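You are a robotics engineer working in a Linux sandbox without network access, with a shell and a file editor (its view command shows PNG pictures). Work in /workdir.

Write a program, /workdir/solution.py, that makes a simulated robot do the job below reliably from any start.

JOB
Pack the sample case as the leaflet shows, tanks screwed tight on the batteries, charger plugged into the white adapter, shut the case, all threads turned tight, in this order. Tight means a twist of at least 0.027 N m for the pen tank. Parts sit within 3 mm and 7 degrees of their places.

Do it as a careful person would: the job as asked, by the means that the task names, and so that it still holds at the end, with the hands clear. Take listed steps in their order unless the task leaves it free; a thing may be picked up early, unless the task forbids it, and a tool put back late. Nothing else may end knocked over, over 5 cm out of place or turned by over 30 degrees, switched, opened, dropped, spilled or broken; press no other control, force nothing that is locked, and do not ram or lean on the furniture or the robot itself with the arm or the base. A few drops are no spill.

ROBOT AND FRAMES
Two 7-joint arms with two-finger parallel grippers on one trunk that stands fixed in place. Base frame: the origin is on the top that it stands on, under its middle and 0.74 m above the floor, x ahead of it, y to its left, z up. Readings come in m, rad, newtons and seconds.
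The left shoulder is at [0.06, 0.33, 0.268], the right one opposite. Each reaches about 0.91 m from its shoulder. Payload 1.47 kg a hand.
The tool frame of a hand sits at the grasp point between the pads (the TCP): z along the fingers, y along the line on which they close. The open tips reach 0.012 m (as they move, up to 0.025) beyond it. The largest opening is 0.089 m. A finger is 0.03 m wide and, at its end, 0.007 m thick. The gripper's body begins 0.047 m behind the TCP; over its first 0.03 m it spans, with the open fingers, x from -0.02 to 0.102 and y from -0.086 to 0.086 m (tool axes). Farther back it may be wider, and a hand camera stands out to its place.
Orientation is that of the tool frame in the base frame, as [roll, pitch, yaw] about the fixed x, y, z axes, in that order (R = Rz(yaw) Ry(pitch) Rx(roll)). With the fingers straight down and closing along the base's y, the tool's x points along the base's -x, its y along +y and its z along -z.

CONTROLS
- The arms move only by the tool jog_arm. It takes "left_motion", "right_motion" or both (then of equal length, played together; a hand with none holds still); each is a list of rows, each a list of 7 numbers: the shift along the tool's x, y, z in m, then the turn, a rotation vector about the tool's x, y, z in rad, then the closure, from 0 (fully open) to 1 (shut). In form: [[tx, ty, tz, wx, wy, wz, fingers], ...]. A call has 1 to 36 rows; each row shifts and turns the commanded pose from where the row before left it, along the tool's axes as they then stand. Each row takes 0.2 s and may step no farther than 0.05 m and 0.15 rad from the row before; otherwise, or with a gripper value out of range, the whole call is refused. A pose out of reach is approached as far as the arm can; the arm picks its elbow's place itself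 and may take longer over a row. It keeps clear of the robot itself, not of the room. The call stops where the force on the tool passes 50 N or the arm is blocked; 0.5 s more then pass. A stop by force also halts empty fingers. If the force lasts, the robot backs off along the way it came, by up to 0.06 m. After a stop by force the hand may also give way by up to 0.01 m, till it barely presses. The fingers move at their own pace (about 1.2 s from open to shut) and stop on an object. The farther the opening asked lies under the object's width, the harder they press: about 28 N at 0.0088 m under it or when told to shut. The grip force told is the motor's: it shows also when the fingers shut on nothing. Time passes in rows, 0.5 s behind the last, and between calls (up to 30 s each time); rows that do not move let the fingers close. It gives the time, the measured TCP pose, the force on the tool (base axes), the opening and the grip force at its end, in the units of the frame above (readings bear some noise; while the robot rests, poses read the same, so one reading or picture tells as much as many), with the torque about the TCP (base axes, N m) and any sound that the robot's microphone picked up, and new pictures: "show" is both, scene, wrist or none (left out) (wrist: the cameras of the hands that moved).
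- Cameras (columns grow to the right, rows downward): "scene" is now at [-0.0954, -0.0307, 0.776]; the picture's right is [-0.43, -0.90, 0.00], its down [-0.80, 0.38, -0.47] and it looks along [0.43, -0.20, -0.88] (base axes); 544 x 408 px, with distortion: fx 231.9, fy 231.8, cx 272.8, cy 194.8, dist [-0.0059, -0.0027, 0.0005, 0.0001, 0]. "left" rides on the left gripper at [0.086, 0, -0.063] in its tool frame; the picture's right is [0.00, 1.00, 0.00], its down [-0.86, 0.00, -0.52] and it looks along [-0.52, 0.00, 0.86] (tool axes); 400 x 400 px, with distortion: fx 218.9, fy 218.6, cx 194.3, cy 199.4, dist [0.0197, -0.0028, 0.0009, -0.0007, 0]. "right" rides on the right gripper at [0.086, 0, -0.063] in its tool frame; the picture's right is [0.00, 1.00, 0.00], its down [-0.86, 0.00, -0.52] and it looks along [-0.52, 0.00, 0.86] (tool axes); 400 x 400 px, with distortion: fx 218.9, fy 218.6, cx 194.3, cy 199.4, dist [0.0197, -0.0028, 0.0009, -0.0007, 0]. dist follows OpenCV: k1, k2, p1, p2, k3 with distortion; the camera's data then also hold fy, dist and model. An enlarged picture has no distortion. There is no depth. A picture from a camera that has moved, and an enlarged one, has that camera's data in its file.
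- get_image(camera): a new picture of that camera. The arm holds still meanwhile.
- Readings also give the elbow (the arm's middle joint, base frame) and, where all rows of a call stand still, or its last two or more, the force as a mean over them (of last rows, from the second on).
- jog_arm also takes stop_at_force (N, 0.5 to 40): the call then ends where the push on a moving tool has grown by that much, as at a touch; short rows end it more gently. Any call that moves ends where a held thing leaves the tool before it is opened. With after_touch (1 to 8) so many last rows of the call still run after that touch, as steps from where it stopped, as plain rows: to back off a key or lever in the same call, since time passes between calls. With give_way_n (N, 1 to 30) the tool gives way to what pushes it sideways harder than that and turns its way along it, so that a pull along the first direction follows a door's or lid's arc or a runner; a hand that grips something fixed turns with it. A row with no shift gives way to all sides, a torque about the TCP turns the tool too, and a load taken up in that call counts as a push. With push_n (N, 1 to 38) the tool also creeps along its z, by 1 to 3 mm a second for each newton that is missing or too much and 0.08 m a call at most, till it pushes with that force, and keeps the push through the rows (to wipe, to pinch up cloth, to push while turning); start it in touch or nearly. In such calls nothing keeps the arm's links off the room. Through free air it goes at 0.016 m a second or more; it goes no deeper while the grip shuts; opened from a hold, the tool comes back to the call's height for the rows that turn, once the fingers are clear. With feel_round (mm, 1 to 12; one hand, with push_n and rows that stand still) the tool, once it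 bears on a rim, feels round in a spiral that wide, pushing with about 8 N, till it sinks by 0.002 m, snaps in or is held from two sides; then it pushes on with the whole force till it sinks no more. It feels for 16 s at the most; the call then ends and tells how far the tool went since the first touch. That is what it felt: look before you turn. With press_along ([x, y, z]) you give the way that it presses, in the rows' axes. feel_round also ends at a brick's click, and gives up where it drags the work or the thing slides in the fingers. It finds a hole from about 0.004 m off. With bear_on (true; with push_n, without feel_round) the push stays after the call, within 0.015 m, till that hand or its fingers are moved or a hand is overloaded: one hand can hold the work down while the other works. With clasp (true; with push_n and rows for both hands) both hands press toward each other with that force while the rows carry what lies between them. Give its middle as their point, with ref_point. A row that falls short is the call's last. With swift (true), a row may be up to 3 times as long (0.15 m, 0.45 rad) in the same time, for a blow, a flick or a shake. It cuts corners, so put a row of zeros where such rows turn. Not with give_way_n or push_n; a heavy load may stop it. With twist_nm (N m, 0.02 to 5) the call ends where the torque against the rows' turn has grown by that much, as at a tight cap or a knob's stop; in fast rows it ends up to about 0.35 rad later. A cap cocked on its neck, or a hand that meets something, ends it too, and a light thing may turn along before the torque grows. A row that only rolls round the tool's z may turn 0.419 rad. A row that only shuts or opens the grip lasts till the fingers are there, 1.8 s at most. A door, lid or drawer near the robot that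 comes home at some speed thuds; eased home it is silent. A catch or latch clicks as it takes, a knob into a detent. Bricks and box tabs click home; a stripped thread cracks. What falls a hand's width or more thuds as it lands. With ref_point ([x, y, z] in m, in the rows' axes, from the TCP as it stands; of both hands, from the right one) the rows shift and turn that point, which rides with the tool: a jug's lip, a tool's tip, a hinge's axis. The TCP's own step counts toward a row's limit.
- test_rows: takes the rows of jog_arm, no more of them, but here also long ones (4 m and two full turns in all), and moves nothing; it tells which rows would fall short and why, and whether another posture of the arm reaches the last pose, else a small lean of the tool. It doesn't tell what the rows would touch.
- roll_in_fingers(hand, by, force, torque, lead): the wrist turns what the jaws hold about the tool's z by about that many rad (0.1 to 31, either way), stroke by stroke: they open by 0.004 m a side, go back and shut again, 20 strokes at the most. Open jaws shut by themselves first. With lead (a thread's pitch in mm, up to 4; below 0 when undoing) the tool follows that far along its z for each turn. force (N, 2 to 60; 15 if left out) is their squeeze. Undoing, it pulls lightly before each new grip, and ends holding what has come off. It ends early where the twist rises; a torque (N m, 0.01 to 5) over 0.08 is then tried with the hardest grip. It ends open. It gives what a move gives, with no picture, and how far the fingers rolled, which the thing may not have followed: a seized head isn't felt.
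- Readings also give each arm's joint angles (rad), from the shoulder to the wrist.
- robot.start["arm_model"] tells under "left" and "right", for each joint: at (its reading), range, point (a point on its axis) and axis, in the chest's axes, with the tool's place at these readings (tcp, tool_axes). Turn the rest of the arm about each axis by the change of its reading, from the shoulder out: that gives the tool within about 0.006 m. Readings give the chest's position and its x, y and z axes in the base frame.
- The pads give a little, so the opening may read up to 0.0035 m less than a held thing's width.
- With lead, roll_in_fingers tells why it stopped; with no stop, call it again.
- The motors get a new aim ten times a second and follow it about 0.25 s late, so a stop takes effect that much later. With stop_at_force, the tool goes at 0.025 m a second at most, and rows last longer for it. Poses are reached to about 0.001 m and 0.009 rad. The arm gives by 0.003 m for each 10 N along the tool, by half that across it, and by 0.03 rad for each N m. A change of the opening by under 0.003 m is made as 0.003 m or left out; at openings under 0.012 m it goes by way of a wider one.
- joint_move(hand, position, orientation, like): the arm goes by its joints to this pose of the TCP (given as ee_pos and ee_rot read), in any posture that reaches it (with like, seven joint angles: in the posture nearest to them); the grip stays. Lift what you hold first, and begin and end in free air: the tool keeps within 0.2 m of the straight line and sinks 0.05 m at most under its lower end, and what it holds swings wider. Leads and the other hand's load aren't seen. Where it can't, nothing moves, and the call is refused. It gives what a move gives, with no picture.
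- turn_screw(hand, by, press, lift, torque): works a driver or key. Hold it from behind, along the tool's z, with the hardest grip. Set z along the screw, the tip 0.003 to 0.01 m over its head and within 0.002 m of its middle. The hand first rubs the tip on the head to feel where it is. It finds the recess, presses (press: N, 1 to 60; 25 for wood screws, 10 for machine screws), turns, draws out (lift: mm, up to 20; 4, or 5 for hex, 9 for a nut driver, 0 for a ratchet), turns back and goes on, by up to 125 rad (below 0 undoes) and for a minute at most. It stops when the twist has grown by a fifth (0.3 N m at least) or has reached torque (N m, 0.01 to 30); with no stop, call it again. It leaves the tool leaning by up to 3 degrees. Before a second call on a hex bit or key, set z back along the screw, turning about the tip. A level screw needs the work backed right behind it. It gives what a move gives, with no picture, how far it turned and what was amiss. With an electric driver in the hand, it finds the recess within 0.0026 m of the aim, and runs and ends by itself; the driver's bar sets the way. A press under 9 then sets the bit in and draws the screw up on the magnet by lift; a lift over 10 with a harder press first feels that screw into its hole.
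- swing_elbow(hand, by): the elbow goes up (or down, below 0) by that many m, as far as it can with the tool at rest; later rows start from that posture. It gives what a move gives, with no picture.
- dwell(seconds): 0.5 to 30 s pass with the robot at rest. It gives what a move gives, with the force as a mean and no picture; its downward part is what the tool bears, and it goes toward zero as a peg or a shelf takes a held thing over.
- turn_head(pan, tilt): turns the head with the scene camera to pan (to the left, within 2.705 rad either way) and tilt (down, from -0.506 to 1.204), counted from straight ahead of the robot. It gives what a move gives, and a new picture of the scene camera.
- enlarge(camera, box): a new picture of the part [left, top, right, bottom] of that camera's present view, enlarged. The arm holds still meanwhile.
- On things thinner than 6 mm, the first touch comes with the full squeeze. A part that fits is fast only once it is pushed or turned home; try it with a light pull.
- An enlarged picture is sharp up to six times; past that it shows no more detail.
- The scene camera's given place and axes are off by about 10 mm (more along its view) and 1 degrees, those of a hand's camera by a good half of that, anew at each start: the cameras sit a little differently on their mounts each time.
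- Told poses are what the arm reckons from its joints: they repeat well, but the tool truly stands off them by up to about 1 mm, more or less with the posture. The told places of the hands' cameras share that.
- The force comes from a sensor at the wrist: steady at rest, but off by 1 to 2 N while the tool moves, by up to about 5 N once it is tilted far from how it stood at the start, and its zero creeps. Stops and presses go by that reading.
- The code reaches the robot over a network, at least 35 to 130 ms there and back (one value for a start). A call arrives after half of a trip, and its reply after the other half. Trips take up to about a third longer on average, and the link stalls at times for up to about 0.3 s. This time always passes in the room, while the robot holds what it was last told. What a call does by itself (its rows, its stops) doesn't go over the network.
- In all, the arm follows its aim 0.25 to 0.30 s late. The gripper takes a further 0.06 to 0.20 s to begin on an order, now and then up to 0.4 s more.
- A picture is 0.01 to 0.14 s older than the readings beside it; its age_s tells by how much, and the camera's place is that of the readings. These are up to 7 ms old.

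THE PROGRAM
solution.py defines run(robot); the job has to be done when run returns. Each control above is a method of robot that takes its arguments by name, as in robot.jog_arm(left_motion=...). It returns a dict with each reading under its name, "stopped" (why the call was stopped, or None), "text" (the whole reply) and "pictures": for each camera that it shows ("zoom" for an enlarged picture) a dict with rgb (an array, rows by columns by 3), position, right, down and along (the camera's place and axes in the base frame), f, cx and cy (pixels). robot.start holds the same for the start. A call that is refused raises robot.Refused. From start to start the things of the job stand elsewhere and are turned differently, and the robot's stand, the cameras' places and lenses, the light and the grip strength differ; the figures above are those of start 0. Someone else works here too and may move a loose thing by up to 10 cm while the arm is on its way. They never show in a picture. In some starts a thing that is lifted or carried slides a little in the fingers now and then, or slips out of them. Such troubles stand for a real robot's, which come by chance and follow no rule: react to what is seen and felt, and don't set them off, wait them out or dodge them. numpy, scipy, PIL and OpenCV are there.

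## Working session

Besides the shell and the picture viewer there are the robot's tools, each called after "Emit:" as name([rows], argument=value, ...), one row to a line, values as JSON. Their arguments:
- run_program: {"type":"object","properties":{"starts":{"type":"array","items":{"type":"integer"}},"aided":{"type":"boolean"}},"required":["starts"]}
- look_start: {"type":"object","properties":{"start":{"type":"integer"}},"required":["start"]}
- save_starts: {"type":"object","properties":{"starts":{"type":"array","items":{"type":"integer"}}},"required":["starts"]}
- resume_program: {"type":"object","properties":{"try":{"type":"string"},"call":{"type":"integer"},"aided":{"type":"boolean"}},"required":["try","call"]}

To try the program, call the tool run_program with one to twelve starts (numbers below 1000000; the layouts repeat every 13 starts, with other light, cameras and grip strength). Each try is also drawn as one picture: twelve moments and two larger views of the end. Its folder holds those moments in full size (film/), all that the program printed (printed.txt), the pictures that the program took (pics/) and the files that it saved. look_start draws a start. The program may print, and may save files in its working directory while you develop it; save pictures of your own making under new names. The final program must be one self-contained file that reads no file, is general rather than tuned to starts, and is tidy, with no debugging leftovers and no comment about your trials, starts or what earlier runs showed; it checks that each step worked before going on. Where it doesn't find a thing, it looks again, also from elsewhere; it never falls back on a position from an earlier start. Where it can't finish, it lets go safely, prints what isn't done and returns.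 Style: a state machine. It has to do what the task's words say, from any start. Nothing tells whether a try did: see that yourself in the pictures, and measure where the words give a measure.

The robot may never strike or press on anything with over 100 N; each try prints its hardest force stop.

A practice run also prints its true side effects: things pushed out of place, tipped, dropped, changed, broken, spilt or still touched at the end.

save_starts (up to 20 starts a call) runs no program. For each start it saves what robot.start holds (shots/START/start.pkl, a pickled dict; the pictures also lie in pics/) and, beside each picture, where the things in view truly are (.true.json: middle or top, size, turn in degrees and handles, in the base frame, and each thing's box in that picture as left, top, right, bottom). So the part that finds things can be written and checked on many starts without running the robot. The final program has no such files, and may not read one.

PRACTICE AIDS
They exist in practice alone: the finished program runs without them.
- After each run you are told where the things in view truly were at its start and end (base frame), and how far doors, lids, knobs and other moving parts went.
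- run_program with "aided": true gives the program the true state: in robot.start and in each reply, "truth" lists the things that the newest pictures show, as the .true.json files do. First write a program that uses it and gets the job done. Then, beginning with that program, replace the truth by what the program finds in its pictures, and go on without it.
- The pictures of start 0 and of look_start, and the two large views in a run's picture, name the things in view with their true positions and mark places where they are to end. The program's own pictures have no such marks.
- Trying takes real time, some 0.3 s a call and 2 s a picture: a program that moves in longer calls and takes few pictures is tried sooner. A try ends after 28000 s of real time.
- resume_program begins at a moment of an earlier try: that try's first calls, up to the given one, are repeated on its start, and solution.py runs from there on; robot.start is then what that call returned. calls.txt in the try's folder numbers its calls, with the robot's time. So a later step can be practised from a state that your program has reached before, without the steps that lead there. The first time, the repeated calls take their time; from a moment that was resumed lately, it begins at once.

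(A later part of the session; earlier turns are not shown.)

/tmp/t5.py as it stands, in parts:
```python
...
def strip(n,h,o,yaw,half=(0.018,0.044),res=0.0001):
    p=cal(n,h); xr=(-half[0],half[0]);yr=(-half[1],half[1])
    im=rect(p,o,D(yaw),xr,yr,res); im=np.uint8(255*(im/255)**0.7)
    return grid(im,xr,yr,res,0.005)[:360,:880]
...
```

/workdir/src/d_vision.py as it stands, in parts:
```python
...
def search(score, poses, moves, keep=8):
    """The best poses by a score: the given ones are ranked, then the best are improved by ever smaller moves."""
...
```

```bash
cd /workdir; cat /tmp/b.txt /tmp/a.txt | sed 's/_start/\//; s/merit [0-9.]* //; s/ [0-9]*s$//' | awk '{print}' | python3 -c "
import sys,re
for l in sys.stdin:
    m=re.search(r'\[(.*?)\]',l); d=max(abs(float(x)) for x in m.group(1).split()) if m else 99
    l=re.sub(r'\[.*?\]','%.0fmm'%d,l.strip()); l=re.sub(r'\.0 ',' ',l)
    print(l[1:120])
"
```

```text
36/52 38 purple battery 0.76/0.08 0.03/0.13 yaw -8 82 purple pen bat 31mm tilt 90 vs 90
36/52 56 charger 0.95/0.00 0.50/0.00 yaw -90 0 plug-in charge 0mm tilt 90 vs 91
36/52 83 brown bottle 0.85/0.00 0.16/0.00 yaw 15 -75 tobacco sample 1mm tilt 90 vs 91
36/52 109 coil 3 0.65/1.00 0.62/0.27 yaw -34 -92 spare coil 1mm tilt 93 vs 92
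36/52 113 coil 3 0.66/0.93 0.60/1.00 yaw -34 -92 spare coil 0mm tilt 93 vs 93
36/53 29 tank 2 0.84/0.00 0.41/0.00 yaw -167 103 pen tank 0mm tilt 90 vs 90
36/53 56 charger 0.78/0.00 0.20/0.00 yaw 100 -170 plug-in charge 1mm tilt 117 vs 62
36/53 67 charger 0.29/0.00 None yaw -95 -0 menthol sample 103mm tilt 90 vs 32
36/53 77 charger 0.76/0.00 0.24/0.00 yaw 100 -170 plug-in charge 0mm tilt 117 vs 61
36/53 84 charger 0.86/0.00 0.41/0.00 yaw -104 -14 plug-in charge 0mm tilt 90 vs 90
36/53 137 red bottle 0.90/0.00 0.14/0.00 yaw 73 179 cherry sample  2mm tilt 107 vs 107
36/55 31 tank 2 0.81/0.00 0.41/0.00 yaw 171 86 pen tank 1mm tilt 79 vs 79
36/55 54 white adapter 0.96/1.00 1.00/0.35 yaw 83 173 white mains ad 0mm tilt 90 vs 93
36/55 73 yellow bottle 0.88/0.00 0.16/0.00 yaw -97 173 vanilla sample 1mm tilt 90 vs 89
36/55 77 yellow bottle 0.91/0.00 0.10/0.00 yaw -98 172 vanilla sample 1mm tilt 90 vs 90
36/56 29 tank 2 0.86/0.00 0.43/0.00 yaw -9 81 pen tank 0mm tilt 90 vs 90
36/56 33 tank 2 0.86/0.00 0.42/0.00 yaw -9 81 pen tank 1mm tilt 90 vs 90
36/56 37 tank 2 0.87/0.00 0.43/0.00 yaw -9 81 pen tank 1mm tilt 90 vs 90
36/56 41 tank 2 0.86/0.00 0.43/0.00 yaw -9 81 pen tank 1mm tilt 90 vs 90
36/56 47 tank 2 0.85/0.00 0.21/0.00 yaw -9 81 pen tank 1mm tilt 90 vs 90
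36/56 53 tank 2 0.86/0.00 0.15/0.00 yaw -9 81 pen tank 1mm tilt 90 vs 90
36/57 20 white battery 0.89/0.50 0.80/0.01 yaw 178 88 white pen batt 1mm tilt 90 vs 90
36/57 109 charger 0.31/0.00 None yaw -176 -62 white pen batt 21mm tilt 90 vs 29
37/58 29 tank 2 0.79/0.00 0.47/0.00 yaw -177 93 pen tank 0mm tilt 90 vs 90
37/58 54 white adapter 0.94/1.00 0.97/0.35 yaw 51 -147 white mains ad 1mm tilt 90 vs 91
37/58 87 brown bottle 0.80/0.00 0.17/0.00 yaw -85 -175 tobacco sample 0mm tilt 90 vs 90
37/58 98 tin 0.87/0.70 0.87/0.35 yaw 93 -67 seal tin 1mm tilt 0 vs 1
37/58 103 tin 0.90/0.35 0.90/0.08 yaw 129 -162 seal tin 1mm tilt 180 vs 175
37/59 38 purple battery 0.83/1.00 0.05/1.00 yaw -179 91 purple pen bat 32mm tilt 94 vs 94
37/59 52 white adapter 0.91/1.00 0.96/0.35 yaw -29 144 white mains ad 1mm tilt 90 vs 91
37/59 73 yellow bottle 0.92/0.00 0.16/0.00 yaw 64 154 vanilla sample 0mm tilt 90 vs 90
37/59 92 tin 0.79/0.35 0.77/0.35 yaw 170 90 seal tin 1mm tilt 88 vs 87
37/59 111 coil 3 0.85/0.35 0.16/0.35 yaw 61 163 spare coil 0mm tilt 0 vs 0
37/61 15 tank 1 0.88/0.00 0.40/0.00 yaw -97 -8 pen tank 1mm tilt 90 vs 89
37/61 118 charger 0.85/0.00 0.57/0.00 yaw -134 -73 plug-in charge 1mm tilt 90 vs 90
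37/61 124 charger 0.85/0.00 0.51/0.00 yaw -180 -180 plug-in charge 1mm tilt 90 vs 91
37/61 130 charger 0.96/0.00 0.26/0.00 yaw -180 180 plug-in charge 1mm tilt 90 vs 90
37/61 138 charger 0.82/0.00 0.55/0.00 yaw -136 -136 plug-in charge 2mm tilt 90 vs 90
37/61 144 charger 0.84/0.00 0.54/0.00 yaw -136 -135 plug-in charge 1mm tilt 90 vs 90
37/61 150 charger 0.94/0.00 0.58/0.00 yaw -91 -91 plug-in charge 0mm tilt 90 vs 90
37/61 166 yellow bottle 0.93/0.00 0.14/0.00 yaw 144 -126 vanilla sample 1mm tilt 90 vs 90
37/61 190 coil 1 0.60/1.00 0.46/0.47 yaw 81 167 spare coil 1mm tilt 93 vs 92
37/61 205 coil 2 0.68/1.00 0.58/0.23 yaw 85 -8 spare coil 1mm tilt 93 vs 97
37/61 216 coil 3 0.54/0.35 0.17/0.35 yaw 79 -154 spare coil 1mm tilt 0 vs 3
37/61 221 coil 3 0.52/0.35 0.17/0.35 yaw 79 -113 spare coil 2mm tilt 0 vs 3
37/61 231 coil 3 0.12/0.35 None yaw 70 -7 vanilla sample 35mm tilt 90 vs 7
37/61 241 coil 3 0.16/0.00 0.03/0.17 yaw -109 -19 tobacco sample 52mm tilt 90 vs 88
37/61 251 coil 3 0.55/0.35 0.17/0.35 yaw 79 65 spare coil 1mm tilt 0 vs 5
37/61 261 coil 3 0.10/0.00 None yaw -109 -33 menthol sample 57mm tilt 90 vs 96
37/62 38 purple battery 0.82/1.00 0.05/1.00 yaw 173 83 purple pen bat 31mm tilt 90 vs 90
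37/62 54 charger 0.86/0.00 0.38/0.00 yaw -89 1 plug-in charge 1mm tilt 87 vs 94
37/62 71 yellow bottle 0.93/0.00 0.18/0.00 yaw -93 -3 vanilla sample 1mm tilt 90 vs 90
37/63 25 white battery 0.84/0.62 0.04/0.25 yaw -179 91 white pen batt 31mm tilt 100 vs 100
37/63 59 charger 0.95/0.00 0.24/0.00 yaw -171 150 plug-in charge 15mm tilt 0 vs 179
37/63 80 green bottle 0.90/0.00 0.21/0.00 yaw 76 173 menthol sample 1mm tilt 101 vs 101
37/63 101 coil 1 0.73/1.00 0.49/0.48 yaw 60 150 spare coil 0mm tilt 93 vs 93
37/63 124 coil 3 0.71/1.00 0.58/0.15 yaw 120 22 spare coil 0mm tilt 93 vs 96
37/64 15 tank 1 0.74/0.00 0.35/0.00 yaw 48 -42 pen tank 1mm tilt 90 vs 90
37/64 54 white adapter 0.93/0.35 0.86/0.35 yaw 29 -62 white mains ad 0mm tilt 91 vs 91
37/64 62 charger 0.31/0.00 0.27/0.00 yaw -180 -0 car adapter 43mm tilt 90 vs 75
37/64 67 charger 0.34/0.00 0.19/0.00 yaw 92 -104 seal tin 99mm tilt 0 vs 13
37/64 72 charger 0.45/0.00 None yaw -180 -145 purple pen bat 18mm tilt 90 vs 126
37/64 77 charger 0.39/0.00 0.33/0.00 yaw -180 83 car adapter 17mm tilt 90 vs 175
37/64 87 charger 0.72/0.00 None yaw 93 -178 plug-in charge 1mm tilt 79 vs 100
37/64 108 yellow bottle 0.12/0.00 0.02/0.00 yaw 92 -88 plug-in charge 112mm tilt 79 vs 89
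37/64 118 yellow bottle 0.13/0.00 None yaw 92 92 plug-in charge 60mm tilt 79 vs 91
37/64 128 yellow bottle 0.10/0.00 None yaw 92 95 spare coil 66mm tilt 0 vs 94
37/64 138 yellow bottle 0.22/0.00 None yaw -180 172 white pen batt 42mm tilt 90 vs 178
37/64 172 tin 0.89/0.35 0.83/0.35 yaw 90 46 seal tin 1mm tilt 0 vs 179
37/64 176 tin 0.87/0.35 0.83/0.26 yaw 91 -14 seal tin 1mm tilt 0 vs 178
37/64 187 coil 1 0.81/0.35 0.17/0.35 yaw -4 -171 spare coil 1mm tilt 0 vs 1
37/64 201 coil 3 0.60/0.85 0.53/0.24 yaw -65 -155 spare coil 0mm tilt 93 vs 93
38/65 18 tank 1 0.83/0.00 0.40/0.00 yaw -25 65 pen tank 2mm tilt 90 vs 89
38/65 61 white adapter 0.89/0.58 0.99/0.35 yaw 90 -180 white mains ad 1mm tilt 90 vs 89
38/65 107 green bottle 0.91/0.00 0.18/0.00 yaw 6 96 menthol sample 1mm tilt 90 vs 90
38/65 121 tin 0.86/0.35 0.85/0.01 yaw -131 160 seal tin 2mm tilt 180 vs 175
38/65 129 tin 0.82/0.35 0.90/0.14 yaw -105 157 seal tin 1mm tilt 0 vs 176
38/65 150 coil 3 0.68/1.00 0.49/0.30 yaw 164 -143 spare coil 1mm tilt 93 vs 94
38/65 156 coil 3 0.74/0.35 0.07/0.35 yaw -89 -174 spare coil 1mm tilt 0 vs 1
38/65 159 coil 3 0.74/0.35 0.11/0.35 yaw -89 -179 spare coil 1mm tilt 0 vs 1
38/65 162 coil 3 0.75/0.35 0.13/0.35 yaw -89 176 spare coil 1mm tilt 0 vs 1
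38/65 165 coil 3 0.74/0.35 0.10/0.35 yaw -89 -179 spare coil 0mm tilt 0 vs 1
38/66 35 purple battery 0.70/1.00 0.59/0.04 yaw -172 98 purple pen bat 1mm tilt 90 vs 90
38/66 54 white adapter 0.94/1.00 1.00/0.35 yaw 126 81 white mains ad 1mm tilt 0 vs 179
38/66 98 coil 1 0.82/0.35 0.23/0.35 yaw 67 158 spare coil 1mm tilt 0 vs 1
38/66 104 coil 1 0.84/0.35 0.14/0.35 yaw 67 142 spare coil 0mm tilt 0 vs 2
38/66 125 coil 3 0.14/0.97 0.04/0.31 yaw -88 -178 menthol sample 41mm tilt 90 vs 62
38/66 135 coil 3 0.51/0.96 0.61/0.62 yaw -139 -150 spare coil 1mm tilt 93 vs 87
38/67 15 tank 1 0.81/0.00 0.49/0.00 yaw 81 -9 pen tank 1mm tilt 90 vs 90
38/67 49 car adapter 0.83/0.00 0.09/0.00 yaw -91 9 car adapter 0mm tilt 85 vs 94
38/67 52 car adapter 0.82/0.00 0.11/0.00 yaw -91 9 car adapter 0mm tilt 85 vs 94
38/67 55 car adapter 0.82/0.00 0.08/0.00 yaw -91 9 car adapter 1mm tilt 85 vs 93
38/67 76 red bottle 0.82/0.00 0.16/0.00 yaw -62 -153 cherry sample  1mm tilt 89 vs 90
38/67 100 tin 0.80/0.47 0.81/0.35 yaw -142 -51 seal tin 0mm tilt 0 vs 1
38/67 121 coil 3 0.63/1.00 0.52/0.44 yaw 141 48 spare coil 1mm tilt 93 vs 94
38/68 36 tank 2 0.82/0.00 0.42/0.00 yaw 157 67 pen tank 0mm tilt 90 vs 89
38/68 63 charger 0.70/0.00 0.20/0.00 yaw 11 -79 plug-in charge 0mm tilt 90 vs 88
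38/68 67 charger 0.70/0.00 0.20/0.00 yaw 167 -73 plug-in charge 0mm tilt 90 vs 90
38/68 81 red bottle 0.86/0.00 0.18/0.00 yaw -125 145 cherry sample  2mm tilt 90 vs 89
38/68 84 red bottle 0.89/0.00 0.18/0.00 yaw -125 147 cherry sample  1mm tilt 90 vs 91
38/68 87 red bottle 0.83/0.00 0.17/0.00 yaw -125 145 cherry sample  2mm tilt 90 vs 89
38/68 90 red bottle 0.89/0.00 0.18/0.00 yaw -125 146 cherry sample  1mm tilt 90 vs 90
38/68 93 red bottle 0.85/0.00 0.16/0.00 yaw -125 145 cherry sample  1mm tilt 90 vs 89
38/68 96 red bottle 0.86/0.00 0.17/0.00 yaw -125 146 cherry sample  1mm tilt 90 vs 90
38/68 131 coil 1 0.60/1.00 0.62/0.39 yaw 8 -80 spare coil 0mm tilt 93 vs 91
38/68 136 coil 1 0.62/1.00 0.69/0.21 yaw 9 -78 spare coil 1mm tilt 93 vs 91
38/68 158 coil 1 0.27/0.35 0.16/0.35 yaw 33 -155 spare coil 2mm tilt 180 vs 6
38/68 168 coil 1 0.11/0.35 0.04/0.35 yaw 93 -51 spare coil 29mm tilt 0 vs 13
38/68 178 coil 1 0.12/1.00 0.09/0.09 yaw -124 -33 cherry sample  16mm tilt 90 vs 91
38/69 32 white battery 0.74/0.05 0.09/0.09 yaw -177 96 white pen batt 31mm tilt 88 vs 88
38/69 62 charger 0.80/0.00 0.26/0.00 yaw -11 -101 plug-in charge 0mm tilt 117 vs 63
38/69 166 coil 3 0.75/0.35 0.23/0.35 yaw 88 119 spare coil 1mm tilt 0 vs 3
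38/70 38 purple battery 0.80/1.00 0.72/0.05 yaw -169 101 purple pen bat 1mm tilt 90 vs 90
38/70 52 car adapter 0.82/0.00 0.09/0.00 yaw 172 -98 car adapter 0mm tilt 91 vs 89
38/70 76 red bottle 0.91/0.00 0.17/0.00 yaw -109 -172 cherry sample  1mm tilt 107 vs 107
38/70 122 coil 3 0.65/1.00 0.52/0.59 yaw -62 -138 spare coil 1mm tilt 93 vs 94
```

```bash
cd /workdir && wc -l src/*.py && ls dev runs | tail -80
```

```text
   127 src/a_geom.py
   217 src/b_arm.py
   161 src/c_shapes.py
   287 src/d_vision.py
    77 src/e_models.py
   152 src/f_parts.py
   233 src/g_hand.py
   172 src/h_cell.py
   264 src/h_finder.py
   174 src/i_handling.py
   285 src/j_pens.py
   249 src/m_machine.py
  2398 total
011_start3
012_start3
013_start3
014_start3
015_start7
016_start3
017_start3
018_start7
019_start13
019_start15
019_start22
020_start3
021_start3
022_start3
023_start3
024_start3
025_start3
025_start5
025_start7
025_start9
026_start26
026_start27
026_start28
026_start29
026_start30
026_start31
026_start32
026_start33
026_start34
026_start36
026_start37
026_start38
027_start34
028_start34
029_start34
030_start34
031_start34
032_start39
032_start40
032_start41
032_start43
032_start44
032_start45
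032_start47
032_start50
034_start41
034_start42
034_start46
034_start47
034_start48
034_start49
034_start51
034_start60
035_start42
036_start52
036_start53
036_start54
036_start55
036_start56
036_start57
037_start58
037_start59
037_start61
037_start62
037_start63
037_start64
038_start65
038_start66
038_start67
038_start68
038_start69
038_start70
039_start61
039_start69
039_start70
039_start71
039_start72
039_start73
039_start74
039_start75
```

```bash
cd /workdir && cat src/m_machine.py src/h_finder.py
```

```text
# ---------------------------------------------------------------- the state machine

TRIES_PER_ITEM, STEPS_PER_ITEM = 12, 120
# Besides a failed step, a picture that gives the arithmetic nothing to work on.
MISHAPS = Trouble, ValueError, IndexError, cv2.error


class State(Enum):
    SET_UP = auto()
    SURVEY = auto()
    PLAN = auto()
    SEARCH = auto()
    FIND_LID = auto()
    OPEN_LID = auto()
    PINPOINT = auto()
    PICK = auto()
    PUT_DOWN = auto()
    HAND_OVER = auto()
    START_THREAD = auto()
    TIGHTEN = auto()
    STAND_UP = auto()
    PLUG_IN = auto()
    PLACE = auto()
    INSPECT = auto()
    SHUT = auto()
    RECOVER = auto()
    FINISH = auto()


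class Packer:
    """Each state is the method of its name and gives the next state. PLAN reads the next step from what is known.

    item is the thing that is next in the leaflet's order, and part the one that is being handled for it.
    """

    def __init__(self, robot):
        self.cell = Cell(robot)
        self.finder, self.pens = Finder(self.cell), PenShop(self.cell)
        self.hands = self.left, self.right = self.cell.hands["left"], self.cell.hands["right"]
        self.calibrated, self.surveyed, self.inspected, self.is_shut = set(), False, False, False
        self.item = self.part = None
        self.stands, self.steps, self.troubles = [], [], []

    def run(self):
        state = State.SET_UP
        while state is not State.FINISH:
            step = self.item, state
            self.steps.append(step)
            try:
                state = getattr(self, state.name.lower())()
            except MISHAPS as trouble:
                print(f"{state.name}: {trouble}")
                self.troubles.append(step)
                state = State.RECOVER
            tries, steps = (sum(item is self.item for item, _ in record) for record in (self.troubles, self.steps))
            if tries >= TRIES_PER_ITEM or steps >= STEPS_PER_ITEM:
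                state = State.FINISH
        self.finish()

    def set_up(self):
        for hand in (self.right, self.left):
            if hand not in self.calibrated:
                hand.park(np.add(PARKING[hand.side], (0, 0, 0, 0, 0, 0, 0.4 * len(self.troubles) % 1.5)))
                hand.calibrate()
                self.calibrated.add(hand)
        return State.SURVEY

    def survey(self):
        self.finder.find_parts([self.finder.visit(*view) for view in VIEWS[:4]], GOOD_MERIT, on_racks=True)
        self.surveyed = True
        return State.PLAN

    def plan(self):
        cell = self.cell
        if not self.surveyed:
            return State.SET_UP
        self.item = item = next((item for item in cell.items if not item.packed), None)
        if not cell.case_known or self.finder.missing():
            return State.SEARCH
        if cell.lid_angle is None:
            return State.FIND_LID
        lid_in_way = item and cell.lid_angle < ROOMY_LID
        if lid_in_way and self.left.part is None and self.steps.count((item, State.OPEN_LID)) < 2:
            return State.OPEN_LID
        if not all(part.level_known for part in cell.parts):
            return State.PINPOINT
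        if any(hand.part and hand.set_down is not None for hand in self.hands):
            return State.PUT_DOWN
        if item is None:
            return State.SHUT if self.inspected else State.INSPECT
        mate = item.mate
        mate_waits = mate and not (self.left.part is mate if mate.is_round else self.stands_ready(mate))
        self.part = part = mate if mate_waits else item
        if not cell.holder(part):
            return State.PICK
        if mate_waits:
            return State.HAND_OVER if mate.is_round else State.STAND_UP
        if mate:
            return State.START_THREAD if mate.is_round else State.PLUG_IN
        return State.TIGHTEN if item.loose else State.PLACE

    def search(self):
        cell, finder = self.cell, self.finder
        lost = [None if cell.case_known else cell.case] + [part.pose for part in finder.missing()]
        hints = [pose[:2, 3] for pose in lost if pose is not None]
        views = []
        for view in sorted(VIEWS, key=lambda view: np.linalg.norm(hints[0] - view[:2])) if hints else VIEWS[::-1]:
            views.append(finder.visit(*view))
            finder.find_parts(views[-1:], GOOD_MERIT)
            if len(views) in (3, len(VIEWS)):
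                finder.find_parts(views, FAIR_MERIT if len(views) == 3 else SLIGHT_MERIT)
            if cell.case_known and not finder.missing():
                return State.PLAN
        names = [part.name for part in finder.missing()] + ([] if cell.case_known else ["case"])
        raise Trouble("not found: " + ", ".join(names))

    def find_lid(self):
        """Measure the lid's angle. While the case can be looked into, it is inspected anew before it is shut."""
        self.finder.find_lid()
        self.inspected &= self.cell.lid_angle < 65 * DEG
        return State.PLAN

    def open_lid(self):
        open_lid(self.cell)
        return State.PLAN

    def pinpoint(self):
        """Find how a stray part lies; it may have fallen right into its pocket."""
        part = next(part for part in self.cell.parts if not part.level_known)
        self.finder.pinpoint(part)
        if part in self.cell.items and not (part.mate or part.loose):
            seat = part.alike(self.cell.case @ part.seat, part.pose)
            part.packed = any(close_by(part.pose @ turn(x=roll), seat, 2.5 * MM, 4 * DEG) for roll in (0, np.pi))
        return State.PLAN

    def stands_ready(self, adapter):
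        return not self.cell.holder(adapter) and any(close_by(adapter.pose @ turn(x=roll), stand, 0.02, 20 * DEG)
                                                     for stand in self.stands for roll in (0, np.pi))

    def errand(self):
        """Which hands may take the present part, the likelier first, and where they then have to bring it."""
        item, part = self.item, self.part
        hands = [self.left, self.right] if part.centre[1] > -0.25 else [self.right, self.left]
        seat = self.cell.case @ item.seat
        if item.loose or item.mate and item.is_round:
            return [self.right], [MEETINGS[0], seat] if part is item else [MEETINGS[0]]
        if part is not item:
            self.stands = list(itertools.islice(standing_places(self.finder, item), 4))
            return hands, self.stands[:1]
        return hands, [item.mate.pose, seat] if item.mate else [seat]

    def pick(self):
        """Take the part with a grip that serves its errand; if there is none, take it to put it down where there is."""
        part, (takers, goals) = self.part, self.errand()
        free = [hand for hand in self.hands if hand.part is None]
        cost, hand, grip, pose = choose_grip([hand for hand in takers if hand in free], part, part.pose, goals)
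        self.cell.note("pick", part.name, hand and hand.side, grip and part.grips.index(grip), cost)
        if cost > FAIR_COST and any(taker.part for taker in takers):
            for taker in takers:
                taker.set_down = []
        elif cost > FAIR_COST and (detour := choose_detour(self.finder, free, part, takers, goals)):
            hand, grip, rest = detour
            self.cell.note("detour", hand.side, grip.width, rest[:3, 3], rest[:3, 0])
            pick(self.cell, hand, part, grip, set_down=[rest])
        elif hand:
            part.pose = pose
            pick(self.cell, hand, part, grip)
        else:
            raise Trouble(f"no grip suits the {part.name}")
        return State.PLAN

    def empty(self, hand):
        """Put the held part down: at a preferred pose, else on bare table nearby, as upright as the grip allows."""
        part, preferred, hand.set_down = hand.part, hand.set_down or [], []
        stances = [turn(x=quarter * 90 * DEG) for quarter in range(4)] + [UPRIGHT, inv(UPRIGHT)]
        anywhere = (rest for stance in sorted(stances, key=lambda stance: -part.uprightness(stance))
                    if from_above(stance @ inv(hand.hold))
                    for rest in self.finder.resting_places(part, stance, hand.held[:3, 3]))
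        put_down(self.cell, hand, itertools.chain(preferred, anywhere))

    def put_down(self):
        self.empty(next(hand for hand in self.hands if hand.part and hand.set_down is not None))
        return State.PLAN

    def hand_over(self):
        self.pens.hand_over()
        return State.PLAN

    def start_thread(self):
        self.pens.start_thread()
        return State.PLAN

    def tighten(self):
        self.pens.tighten()
        return State.PLAN

    def stand_up(self):
        put_down(self.cell, self.cell.holder(self.part), self.stands)
        return State.PLAN

    def plug_in(self):
        plug_in(self.cell, self.cell.holder(self.part))
        return State.PLAN

    def place(self):
        place(self.cell, self.cell.holder(self.part))
        return State.PLAN

    def inspect(self):
        cell = self.cell
        picture = self.finder.look_at(cell.case[:3, 3], (0.2, 0.25), heading(cell.case[:3, 0]), (15, 25, 35)).overview()
        cell.measure_case(picture)
        for item in cell.items:
            check_seat(cell, picture, item)
        cell.sounds.clear()
        self.inspected = True
        return State.PLAN

    def shut(self):
        shut_lid(self.cell)
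        self.is_shut = True
        return State.FINISH

    def recover(self):
        """Back the hands out of what they were doing. A step that fails time and again is begun with a new grip."""
        again = self.troubles.count(self.troubles[-1]) % 2 == 0
        for hand in self.hands:
            hand.back_out()
            if again and hand.set_down is None and not (hand is self.left and hand.part and hand.part.shape is TANK):
                hand.set_down = []
        return State.PLAN

    def finish(self):
        for step, hand in itertools.product((Hand.back_out, self.let_go, Hand.park), self.hands):
            try:
                step(hand)
            except MISHAPS as trouble:
                print(f"FINISH: {trouble}")
        undone = [f"the {item.name} is not packed" for item in self.cell.items if not item.packed]
        undone += [] if self.is_shut else ["the case is not shut"]
        print("Not done: " + "; ".join(undone) if undone else "The case is packed and shut.")

    def let_go(self, hand):
        if hand.part:
            self.empty(hand)


def run(robot):
    Packer(robot).run()
# ---------------------------------------------------------------- finding things

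# Where a camera looks (x, y), and toward which side it stands back from there (degrees). Four views cover the work.
VIEWS = [(0.29, -0.25, 0), (0.24, -0.55, 0), (0.26, 0.05, 0), (0.28, 0.2, -30),
         (0.28, -0.06, 35), (0.28, -0.42, -35), (0.28, -0.7, 30), (0.33, -0.1, -20)]
VIEW_MARGIN = 0.02
# Roughly the level on which a stray part rests: among the racks, and on the foam or in it.
STRAY_LEVEL, STRAY_LEVEL_IN_CASE = 0.008, 0.021


class Finder:
    """Searches pictures for the case, its lid, the parts and bare table."""

    def __init__(self, cell):
        self.cell, self.table = cell, work_grid(5 * MM, 0.0)
        self.bare = np.zeros(len(self.table), bool)

    def missing(self):
        return [part for part in self.cell.parts if not part.known]

    def look_at(self, point, distances, toward, slants, swings=(0, -20, 20)):
        """Bring a camera to look at a point; that of an empty hand rather than a full one, else that of the nearer."""
        nearer = "left" if point[1] > -0.08 else "right"
        for hand in sorted(self.cell.hands.values(), key=lambda hand: (hand.part is not None, hand.side != nearer)):
            choices = [[hand.viewing(point, distance, toward + swing * DEG, slant * DEG)]
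                       for distance in distances for slant in slants for swing in swings]
            planner = hand.planner(FULL_OPENING, other_parked=True)
            if any(planner.postures(poses, VIEW_MARGIN) for poses in choices):
                hand.other.park()
                if hand.part is None:
                    hand.open_to(FULL_OPENING)
                hand.reach(choices, VIEW_MARGIN)
                return hand
        raise Trouble("no camera gets to the place")

    def visit(self, x, y, toward):
        """An overview and what hides things in it. The case is sought in it at once if its place is not known."""
        picture = self.look_at((x, y, RACK_HEIGHT), (0.31, 0.35), toward * DEG, (30, 40)).overview()
        if not self.cell.case_known:
            self.find_case(picture)
        hidden = self.cell.screen(margin=2 * MM)
        self.note_bare(picture, hidden)
        return picture, hidden

    def find_case(self, picture):
        cell, before = self.cell, self.cell.case
        places = work_grid(5 * MM, FOAM_TOP)
        tones = picture.sample(picture.tones, picture.pixels(places)[None])[0]
        greyish = (np.abs(np.diff(tones)).max(1) < 0.1) & (np.abs(tones.mean(1)) < 0.7)
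        places = places[greyish & picture.shows(picture.pixels(places))]
        if not len(places):
            return
        score = contrast_score(picture, FOAM_POINTS[::7], FOAM_ACROSS[::7], FOAM_BRIGHTER[::7], 4 * MM)
        moves = np.eye(6)[[0, 1, 5]] * [[3 * MM], [3 * MM], [2 * DEG]]
        poses = spread_out(places, [turn(z=yaw * DEG) for yaw in range(-72, 73, 4)])
        cell.case = search(score, poses, moves, 20)[0][0]
        try:
            cell.measure_case(picture)
            if before is None:
                self.read_tags(picture)
            cell.lid_angle = None
        except Trouble:
            cell.case, cell.case_known = before, False

    def read_tags(self, picture):
        """Give each bottle and pen the pocket that bears its colour; the last of a kind gets the one that is left."""
        def agreement(colour, x, y):
            spots = apply(self.cell.case, np.array([(x + dx, y + dy, 0) for dx in (-2, 0, 2) for dy in (-1, 1)]) * MM)
            return picture.sample(picture.likeness(colour), picture.pixels(spots)[None]).mean()

        def agreements(rows):
            return sorted(agreement(colour, BOTTLE_TAG_X, y) for colour, y in zip(BOTTLE_COLOURS, rows))

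        bottle_rows = max(itertools.permutations(BOTTLE_ROWS), key=lambda rows: sum(agreements(rows)))
        pen_rows = sorted(PEN_ROWS, key=lambda x: agreement("purple", x, PEN_TAG_Y))
        self.cell.note("tags", np.array(agreements(bottle_rows)), np.array([agreement("purple", x, PEN_TAG_Y) for x in pen_rows]), bottle_rows, pen_rows)
        if agreements(bottle_rows)[1] < 0.1:
            raise Trouble("the tags cannot be read")
        seats = {f"{colour} bottle": placed_at(-8.5, y, -0.2, 180) for colour, y in zip(BOTTLE_COLOURS, bottle_rows)}
        seats |= {f"{colour} battery": placed_at(x, -31, -0.75, 90) for colour, x in zip(PEN_COLOURS, pen_rows)}
        for item in self.cell.items:
            item.seat = seats.get(item.name, item.seat)

    def find_lid(self):
        """Measure how far the lid stands open, from the outline of its free end."""
        cell, angles = self.cell, np.arange(-2, 112) * DEG

        def agreement(angle):
            pose = cell.lid(angle) @ shift(z=LID_THICKNESS / 2)
            points, across, colours = LID.outline(apply(inv(pose), picture.eye), 5 * MM)
            seen = (points[:, 0] > LID_LENGTH / 3) & ~picture.conceals(apply(pose, points), hidden)
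            brighter = np.where(colours[1] == "outside", 1, -1)
            score = contrast_score(picture, points[seen], across[seen], brighter[seen], 2 * MM)
            return score(pose[None])[0] if seen.sum() > 30 else 0.0

        for swing in (0, 25, -25):
            toward = heading(cell.case[:3, 0]) + swing * DEG
            hand = self.look_at(apply(cell.lid(75 * DEG), (0.12, 0, 0)), (0.28, 0.33), toward, (25, 35))
            picture, hidden = hand.look(), cell.screen(margin=2 * MM)
            scores = [agreement(angle) for angle in angles]
            cell.note("lid at", angles[np.argmax(scores)] / DEG, max(scores))
            if max(scores) > 0.35:
                cell.lid_angle = angles[np.argmax(scores)]
                return
        cell.case_known = False
        raise Trouble("the lid is not made out")

    def note_bare(self, picture, hidden):
        """The table is bare where it looks smooth and has its usual tint, which is yellower than the boards."""
        pixels = picture.pixels(self.table)[None]
        sharp, soft = (picture.sample(cv2.GaussianBlur(picture.tones, (0, 0), blur), pixels)[0] for blur in (2, 5))
        likely = (np.abs(sharp - soft).max(1) < 0.035) & (sharp[:, 0] - sharp[:, 2] > 0.15)
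        likely &= ~picture.conceals(self.table, hidden) & (self.table[:, 0] < WORK_AREA[1, 0] + 0.03)
        if likely.any():
            tints = np.diff(sharp)
            self.bare |= likely & (np.abs(tints - np.median(tints[likely], 0)).max(1) < 0.08)

    def resting_places(self, part, stance, near, yaws=range(0, 360, 45), count=5):
        """Poses in a stance on bare table, at a few spots well apart, the nearest first."""
        borders, clutter = cKDTree(self.table[~self.bare, :2]), self.cell.clutter(part)

        def roomy(points):
            return np.minimum(borders.query(points[:, :2])[0], ball_distance(clutter, points)) > 0.032

        inside = ((self.table[:, :2] > WORK_AREA[0]) & (self.table[:, :2] < WORK_AREA[1])).all(1)
        spots = self.table[inside & roomy(self.table)]
        spots = spots[np.argsort(np.linalg.norm(spots[:, :2] - near[:2], axis=1))]
        while len(spots) and count:
            poses = [shift(*spots[0]) @ turn(z=yaw * DEG) @ part.shape.resting(stance) for yaw in yaws]
            poses = [pose for pose in poses if roomy(part.shape.balls(pose)[:, :3]).all()]
            yield from poses
            spots = spots[np.linalg.norm(spots - spots[0], axis=1) > (0.06 if poses else 0.01)]
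            count -= bool(poses)

    def find_parts(self, views, least_merit, on_racks=False):
        """Look for all that is missing; the parts with strong colours first, as they rule places out for the others."""
        for part in sorted(self.missing(), key=lambda part: (part.colour in SHADES, -part.shape.size[0])):
            stances = [raised(part.stances()[0], part.height) @ shift(*-part.shape.middle)]
            if not on_racks:
                part.shape = COIL if part.shape is RACKED_COIL else part.shape
                stances = [part.shape.resting(stance) for stance in part.stances()]
            found = [candidate for view in views for stance in stances
                     for hunch in self.hunches(*view, part, stance, on_racks)
                     for candidate in self.examine([view], part, hunch, ON_ITS_LEVEL)]
            self.cell.note("find", part.name, np.array(sorted([f[0] for f in found])[::-1][:5]))
            merit, pose = likeliest(part, found)
            if merit > least_merit:
                part.pose, part.known, part.level_known, part.on_rack = pose, True, on_racks, on_racks
                if on_racks:
                    self.cell.racks[part] = part.rack()

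    def vacant(self, places):
        """Which places are not taken up by a part that is known."""
        return np.all([np.ones(len(places), bool)] + [part.shape.distance(pose, places) > 4 * MM
                                                      for part, pose in self.cell.whereabouts().items()], 0)

    def open_places(self, picture, hidden, height, on_racks):
        """Vacant points at a height over the ground's rough level, shown by the picture and not behind the lid."""
        cell, places = self.cell, work_grid(3 * MM, height + (0 if on_racks else STRAY_LEVEL))
        places = places[picture.shows(picture.pixels(places), 8)]
        free = ~hidden(picture.eye, places)
        if cell.case_known:
            in_case = box_distance(cell.case, (0.09, 0.126, 0.05), places) < 0
            places[in_case, 2] += STRAY_LEVEL_IN_CASE - STRAY_LEVEL
            free &= ~(in_case & on_racks)
            for share in np.linspace(0, 0.8, 20):
                free &= box_distance(*cell.lid_boxes()[-1], places + share * (picture.eye - places)) > 0
        return places[free & self.vacant(places)]

    def hunches(self, picture, hidden, part, stance, on_racks, count=4):
        """The poses, well apart, at which the colours of a part in this stance roughly agree with the picture."""
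        middle = apply(stance, part.shape.middle)
        places = self.open_places(picture, hidden, middle[2], on_racks)
        if not len(places):
            return
        likeness = picture.likeness(part.colour).astype(np.float32)
        blobs = cv2.GaussianBlur(likeness, (0, 0), 4) - cv2.GaussianBlur(likeness, (0, 0), 25)
        pixels = picture.pixels(places + 0.007 * UP).astype(int).clip(0, picture.size - 1)
        places = places[np.argsort(-blobs[pixels[:, 1], pixels[:, 0]])[:1500]]
        yaws = [0] if part.is_round and on_end(stance) else range(0, 360, 12)
        poses = spread_out(places - middle, [turn(z=yaw * DEG) @ stance for yaw in yaws])
        score = colour_score(picture, part.shape, apply(inv(stance), 0.3 * UP), 2.5 * MM)
        values, middles = in_batches(score, poses), apply(poses, part.shape.middle)
        for _ in range(count):
            best = values.argmax()
            if values[best] < 0.25:
                return
            yield poses[best]
            values[np.linalg.norm(middles - middles[best], axis=1) < 0.02] = 0

    def examine(self, views, part, hunch, freedom):
        """A hunch made exact, with either end ahead: its merit, how plainly its mark shows, and its pose."""
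        for start in (hunch,) if on_end(hunch) and len(views) == 1 else (hunch, part.reversed(hunch)):
            pose, merit = locate(part.shape, start, views, *freedom)
            middle = apply(pose, part.shape.middle)
            if len(views) == 1:
                concealed = views[0][0].conceals(part.shape.points(pose), views[0][1]).mean()
                doubts = sum(np.linalg.norm(spot - middle) < 0.035 for spot in part.doubts)
                merit = merit * min(1.2 - concealed, 1) * 0.5 ** doubts
            if self.vacant(middle[None])[0]:
                marked = max(mark_contrast(picture, part, pose) for picture, _ in views)
                yield merit, marked, part.alike(pose, start)

    def pinpoint(self, part):
        """Two close views, one slanting and one steep, tell how a stray part lies; else the spot is doubted."""
        swings, views = (0, -45, 45, -90, 90, -135, 135), []
        part.doubts.append(part.centre)
        try:
            for slants in ((40, 32), (3, 10, 18)):
                hand = self.look_at(part.centre, (0.18, 0.24, 0.32), 0.0, slants, swings)
                views.append(self.cell.view_of(hand, part, 0.03))
        finally:
            part.known = False
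        found = [candidate for hunch in self.deep_hunches(views, part)
                 for candidate in self.examine(views, part, hunch, ANYHOW)]
        merit, pose = likeliest(part, found)
        self.cell.note("pinpoint", np.array(sorted([f[0] for f in found])[::-1][:4]), merit, *([] if pose is None else [apply(pose, part.shape.middle) / MM, pose[:3, 0]]))
        if merit < (FAIR_MERIT + GOOD_MERIT) / 2:
            raise Trouble(f"the {part.name} is not made out where it seemed to be")
        part.pose, part.known, part.level_known, part.on_rack = pose, True, True, False
        part.doubts.pop()

    def deep_hunches(self, views, part, count=4):
        """The part's rough pose, and the best hunches of any leaning in the last view, at depths that suit all."""
        (picture, hidden), shape, ranked = views[-1], part.shape, []
        rolls = (0,) if part.is_round else (0, 45, 90, 135)
        leanings = [turn(y=pitch * DEG) @ turn(x=roll * DEG) for pitch in (0, 25, -25, 55, -55) for roll in rolls]
        for leaning in leanings + [UPRIGHT, inv(UPRIGHT)]:
            for hunch in self.hunches(picture, hidden, part, shape.resting(leaning), False, 2):
                sight = apply(hunch, shape.middle) - picture.eye
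                poses = spread_out(np.outer(np.arange(-18, 25, 3) * MM, sight / sight[2]), [hunch])
                values = agreement(shape, hunch, views, 2.5 * MM)(poses)
                ranked.append((values.max(), poses[values.argmax()]))
        return [part.pose] + [pose for _, pose in sorted(ranked, key=lambda entry: -entry[0])[:count]]


def likeliest(part, candidates):
    """The merit and pose of the best candidate; the part's mark has a say in which way round it lies."""
    if not candidates:
        return 0.0, None
    ranked = sorted(candidates, key=lambda candidate: -candidate[0])
    best, ends = ranked[0][2], {}
    for merit, marked, pose in ranked:
        alignment = pose[:3, 0] @ best[:3, 0]
        if abs(alignment) > 0.8 and np.linalg.norm(apply(pose - best, part.shape.middle)) < 0.01:
            ends.setdefault(alignment > 0, (merit + 0.5 * marked, merit, pose))
    return max(ends.values(), key=lambda end: end[0])[1:]


def mark_contrast(picture, part, pose):
    """How plainly a part's mark shows, from 0 to 1. One that faces away, or is on a standing side, tells nothing."""
    if part.mark is None:
        return 0.0
    spot, facing, step, breadth = map(np.array, part.mark)
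    if angle_between(facing, apply(inv(pose), picture.eye) - spot) > 78 * DEG or on_end(pose) and facing[2]:
        return 0.35
    ways = 0.3 * step, breadth / 2 * unit(np.cross(facing, step))
    cross = spot + np.vstack([np.outer(np.linspace(-1, 1, 9), way) for way in ways])
    pixels = picture.pixels(apply(pose, [cross, cross - step, cross + step]))
    mark, *sides = picture.sample(picture.tones, pixels).mean(2)
    contrast = np.abs(np.clip(mark, np.min(sides, 0), np.max(sides, 0)) - mark)
    return min(np.percentile(contrast, 85) / 0.25, 1)
```

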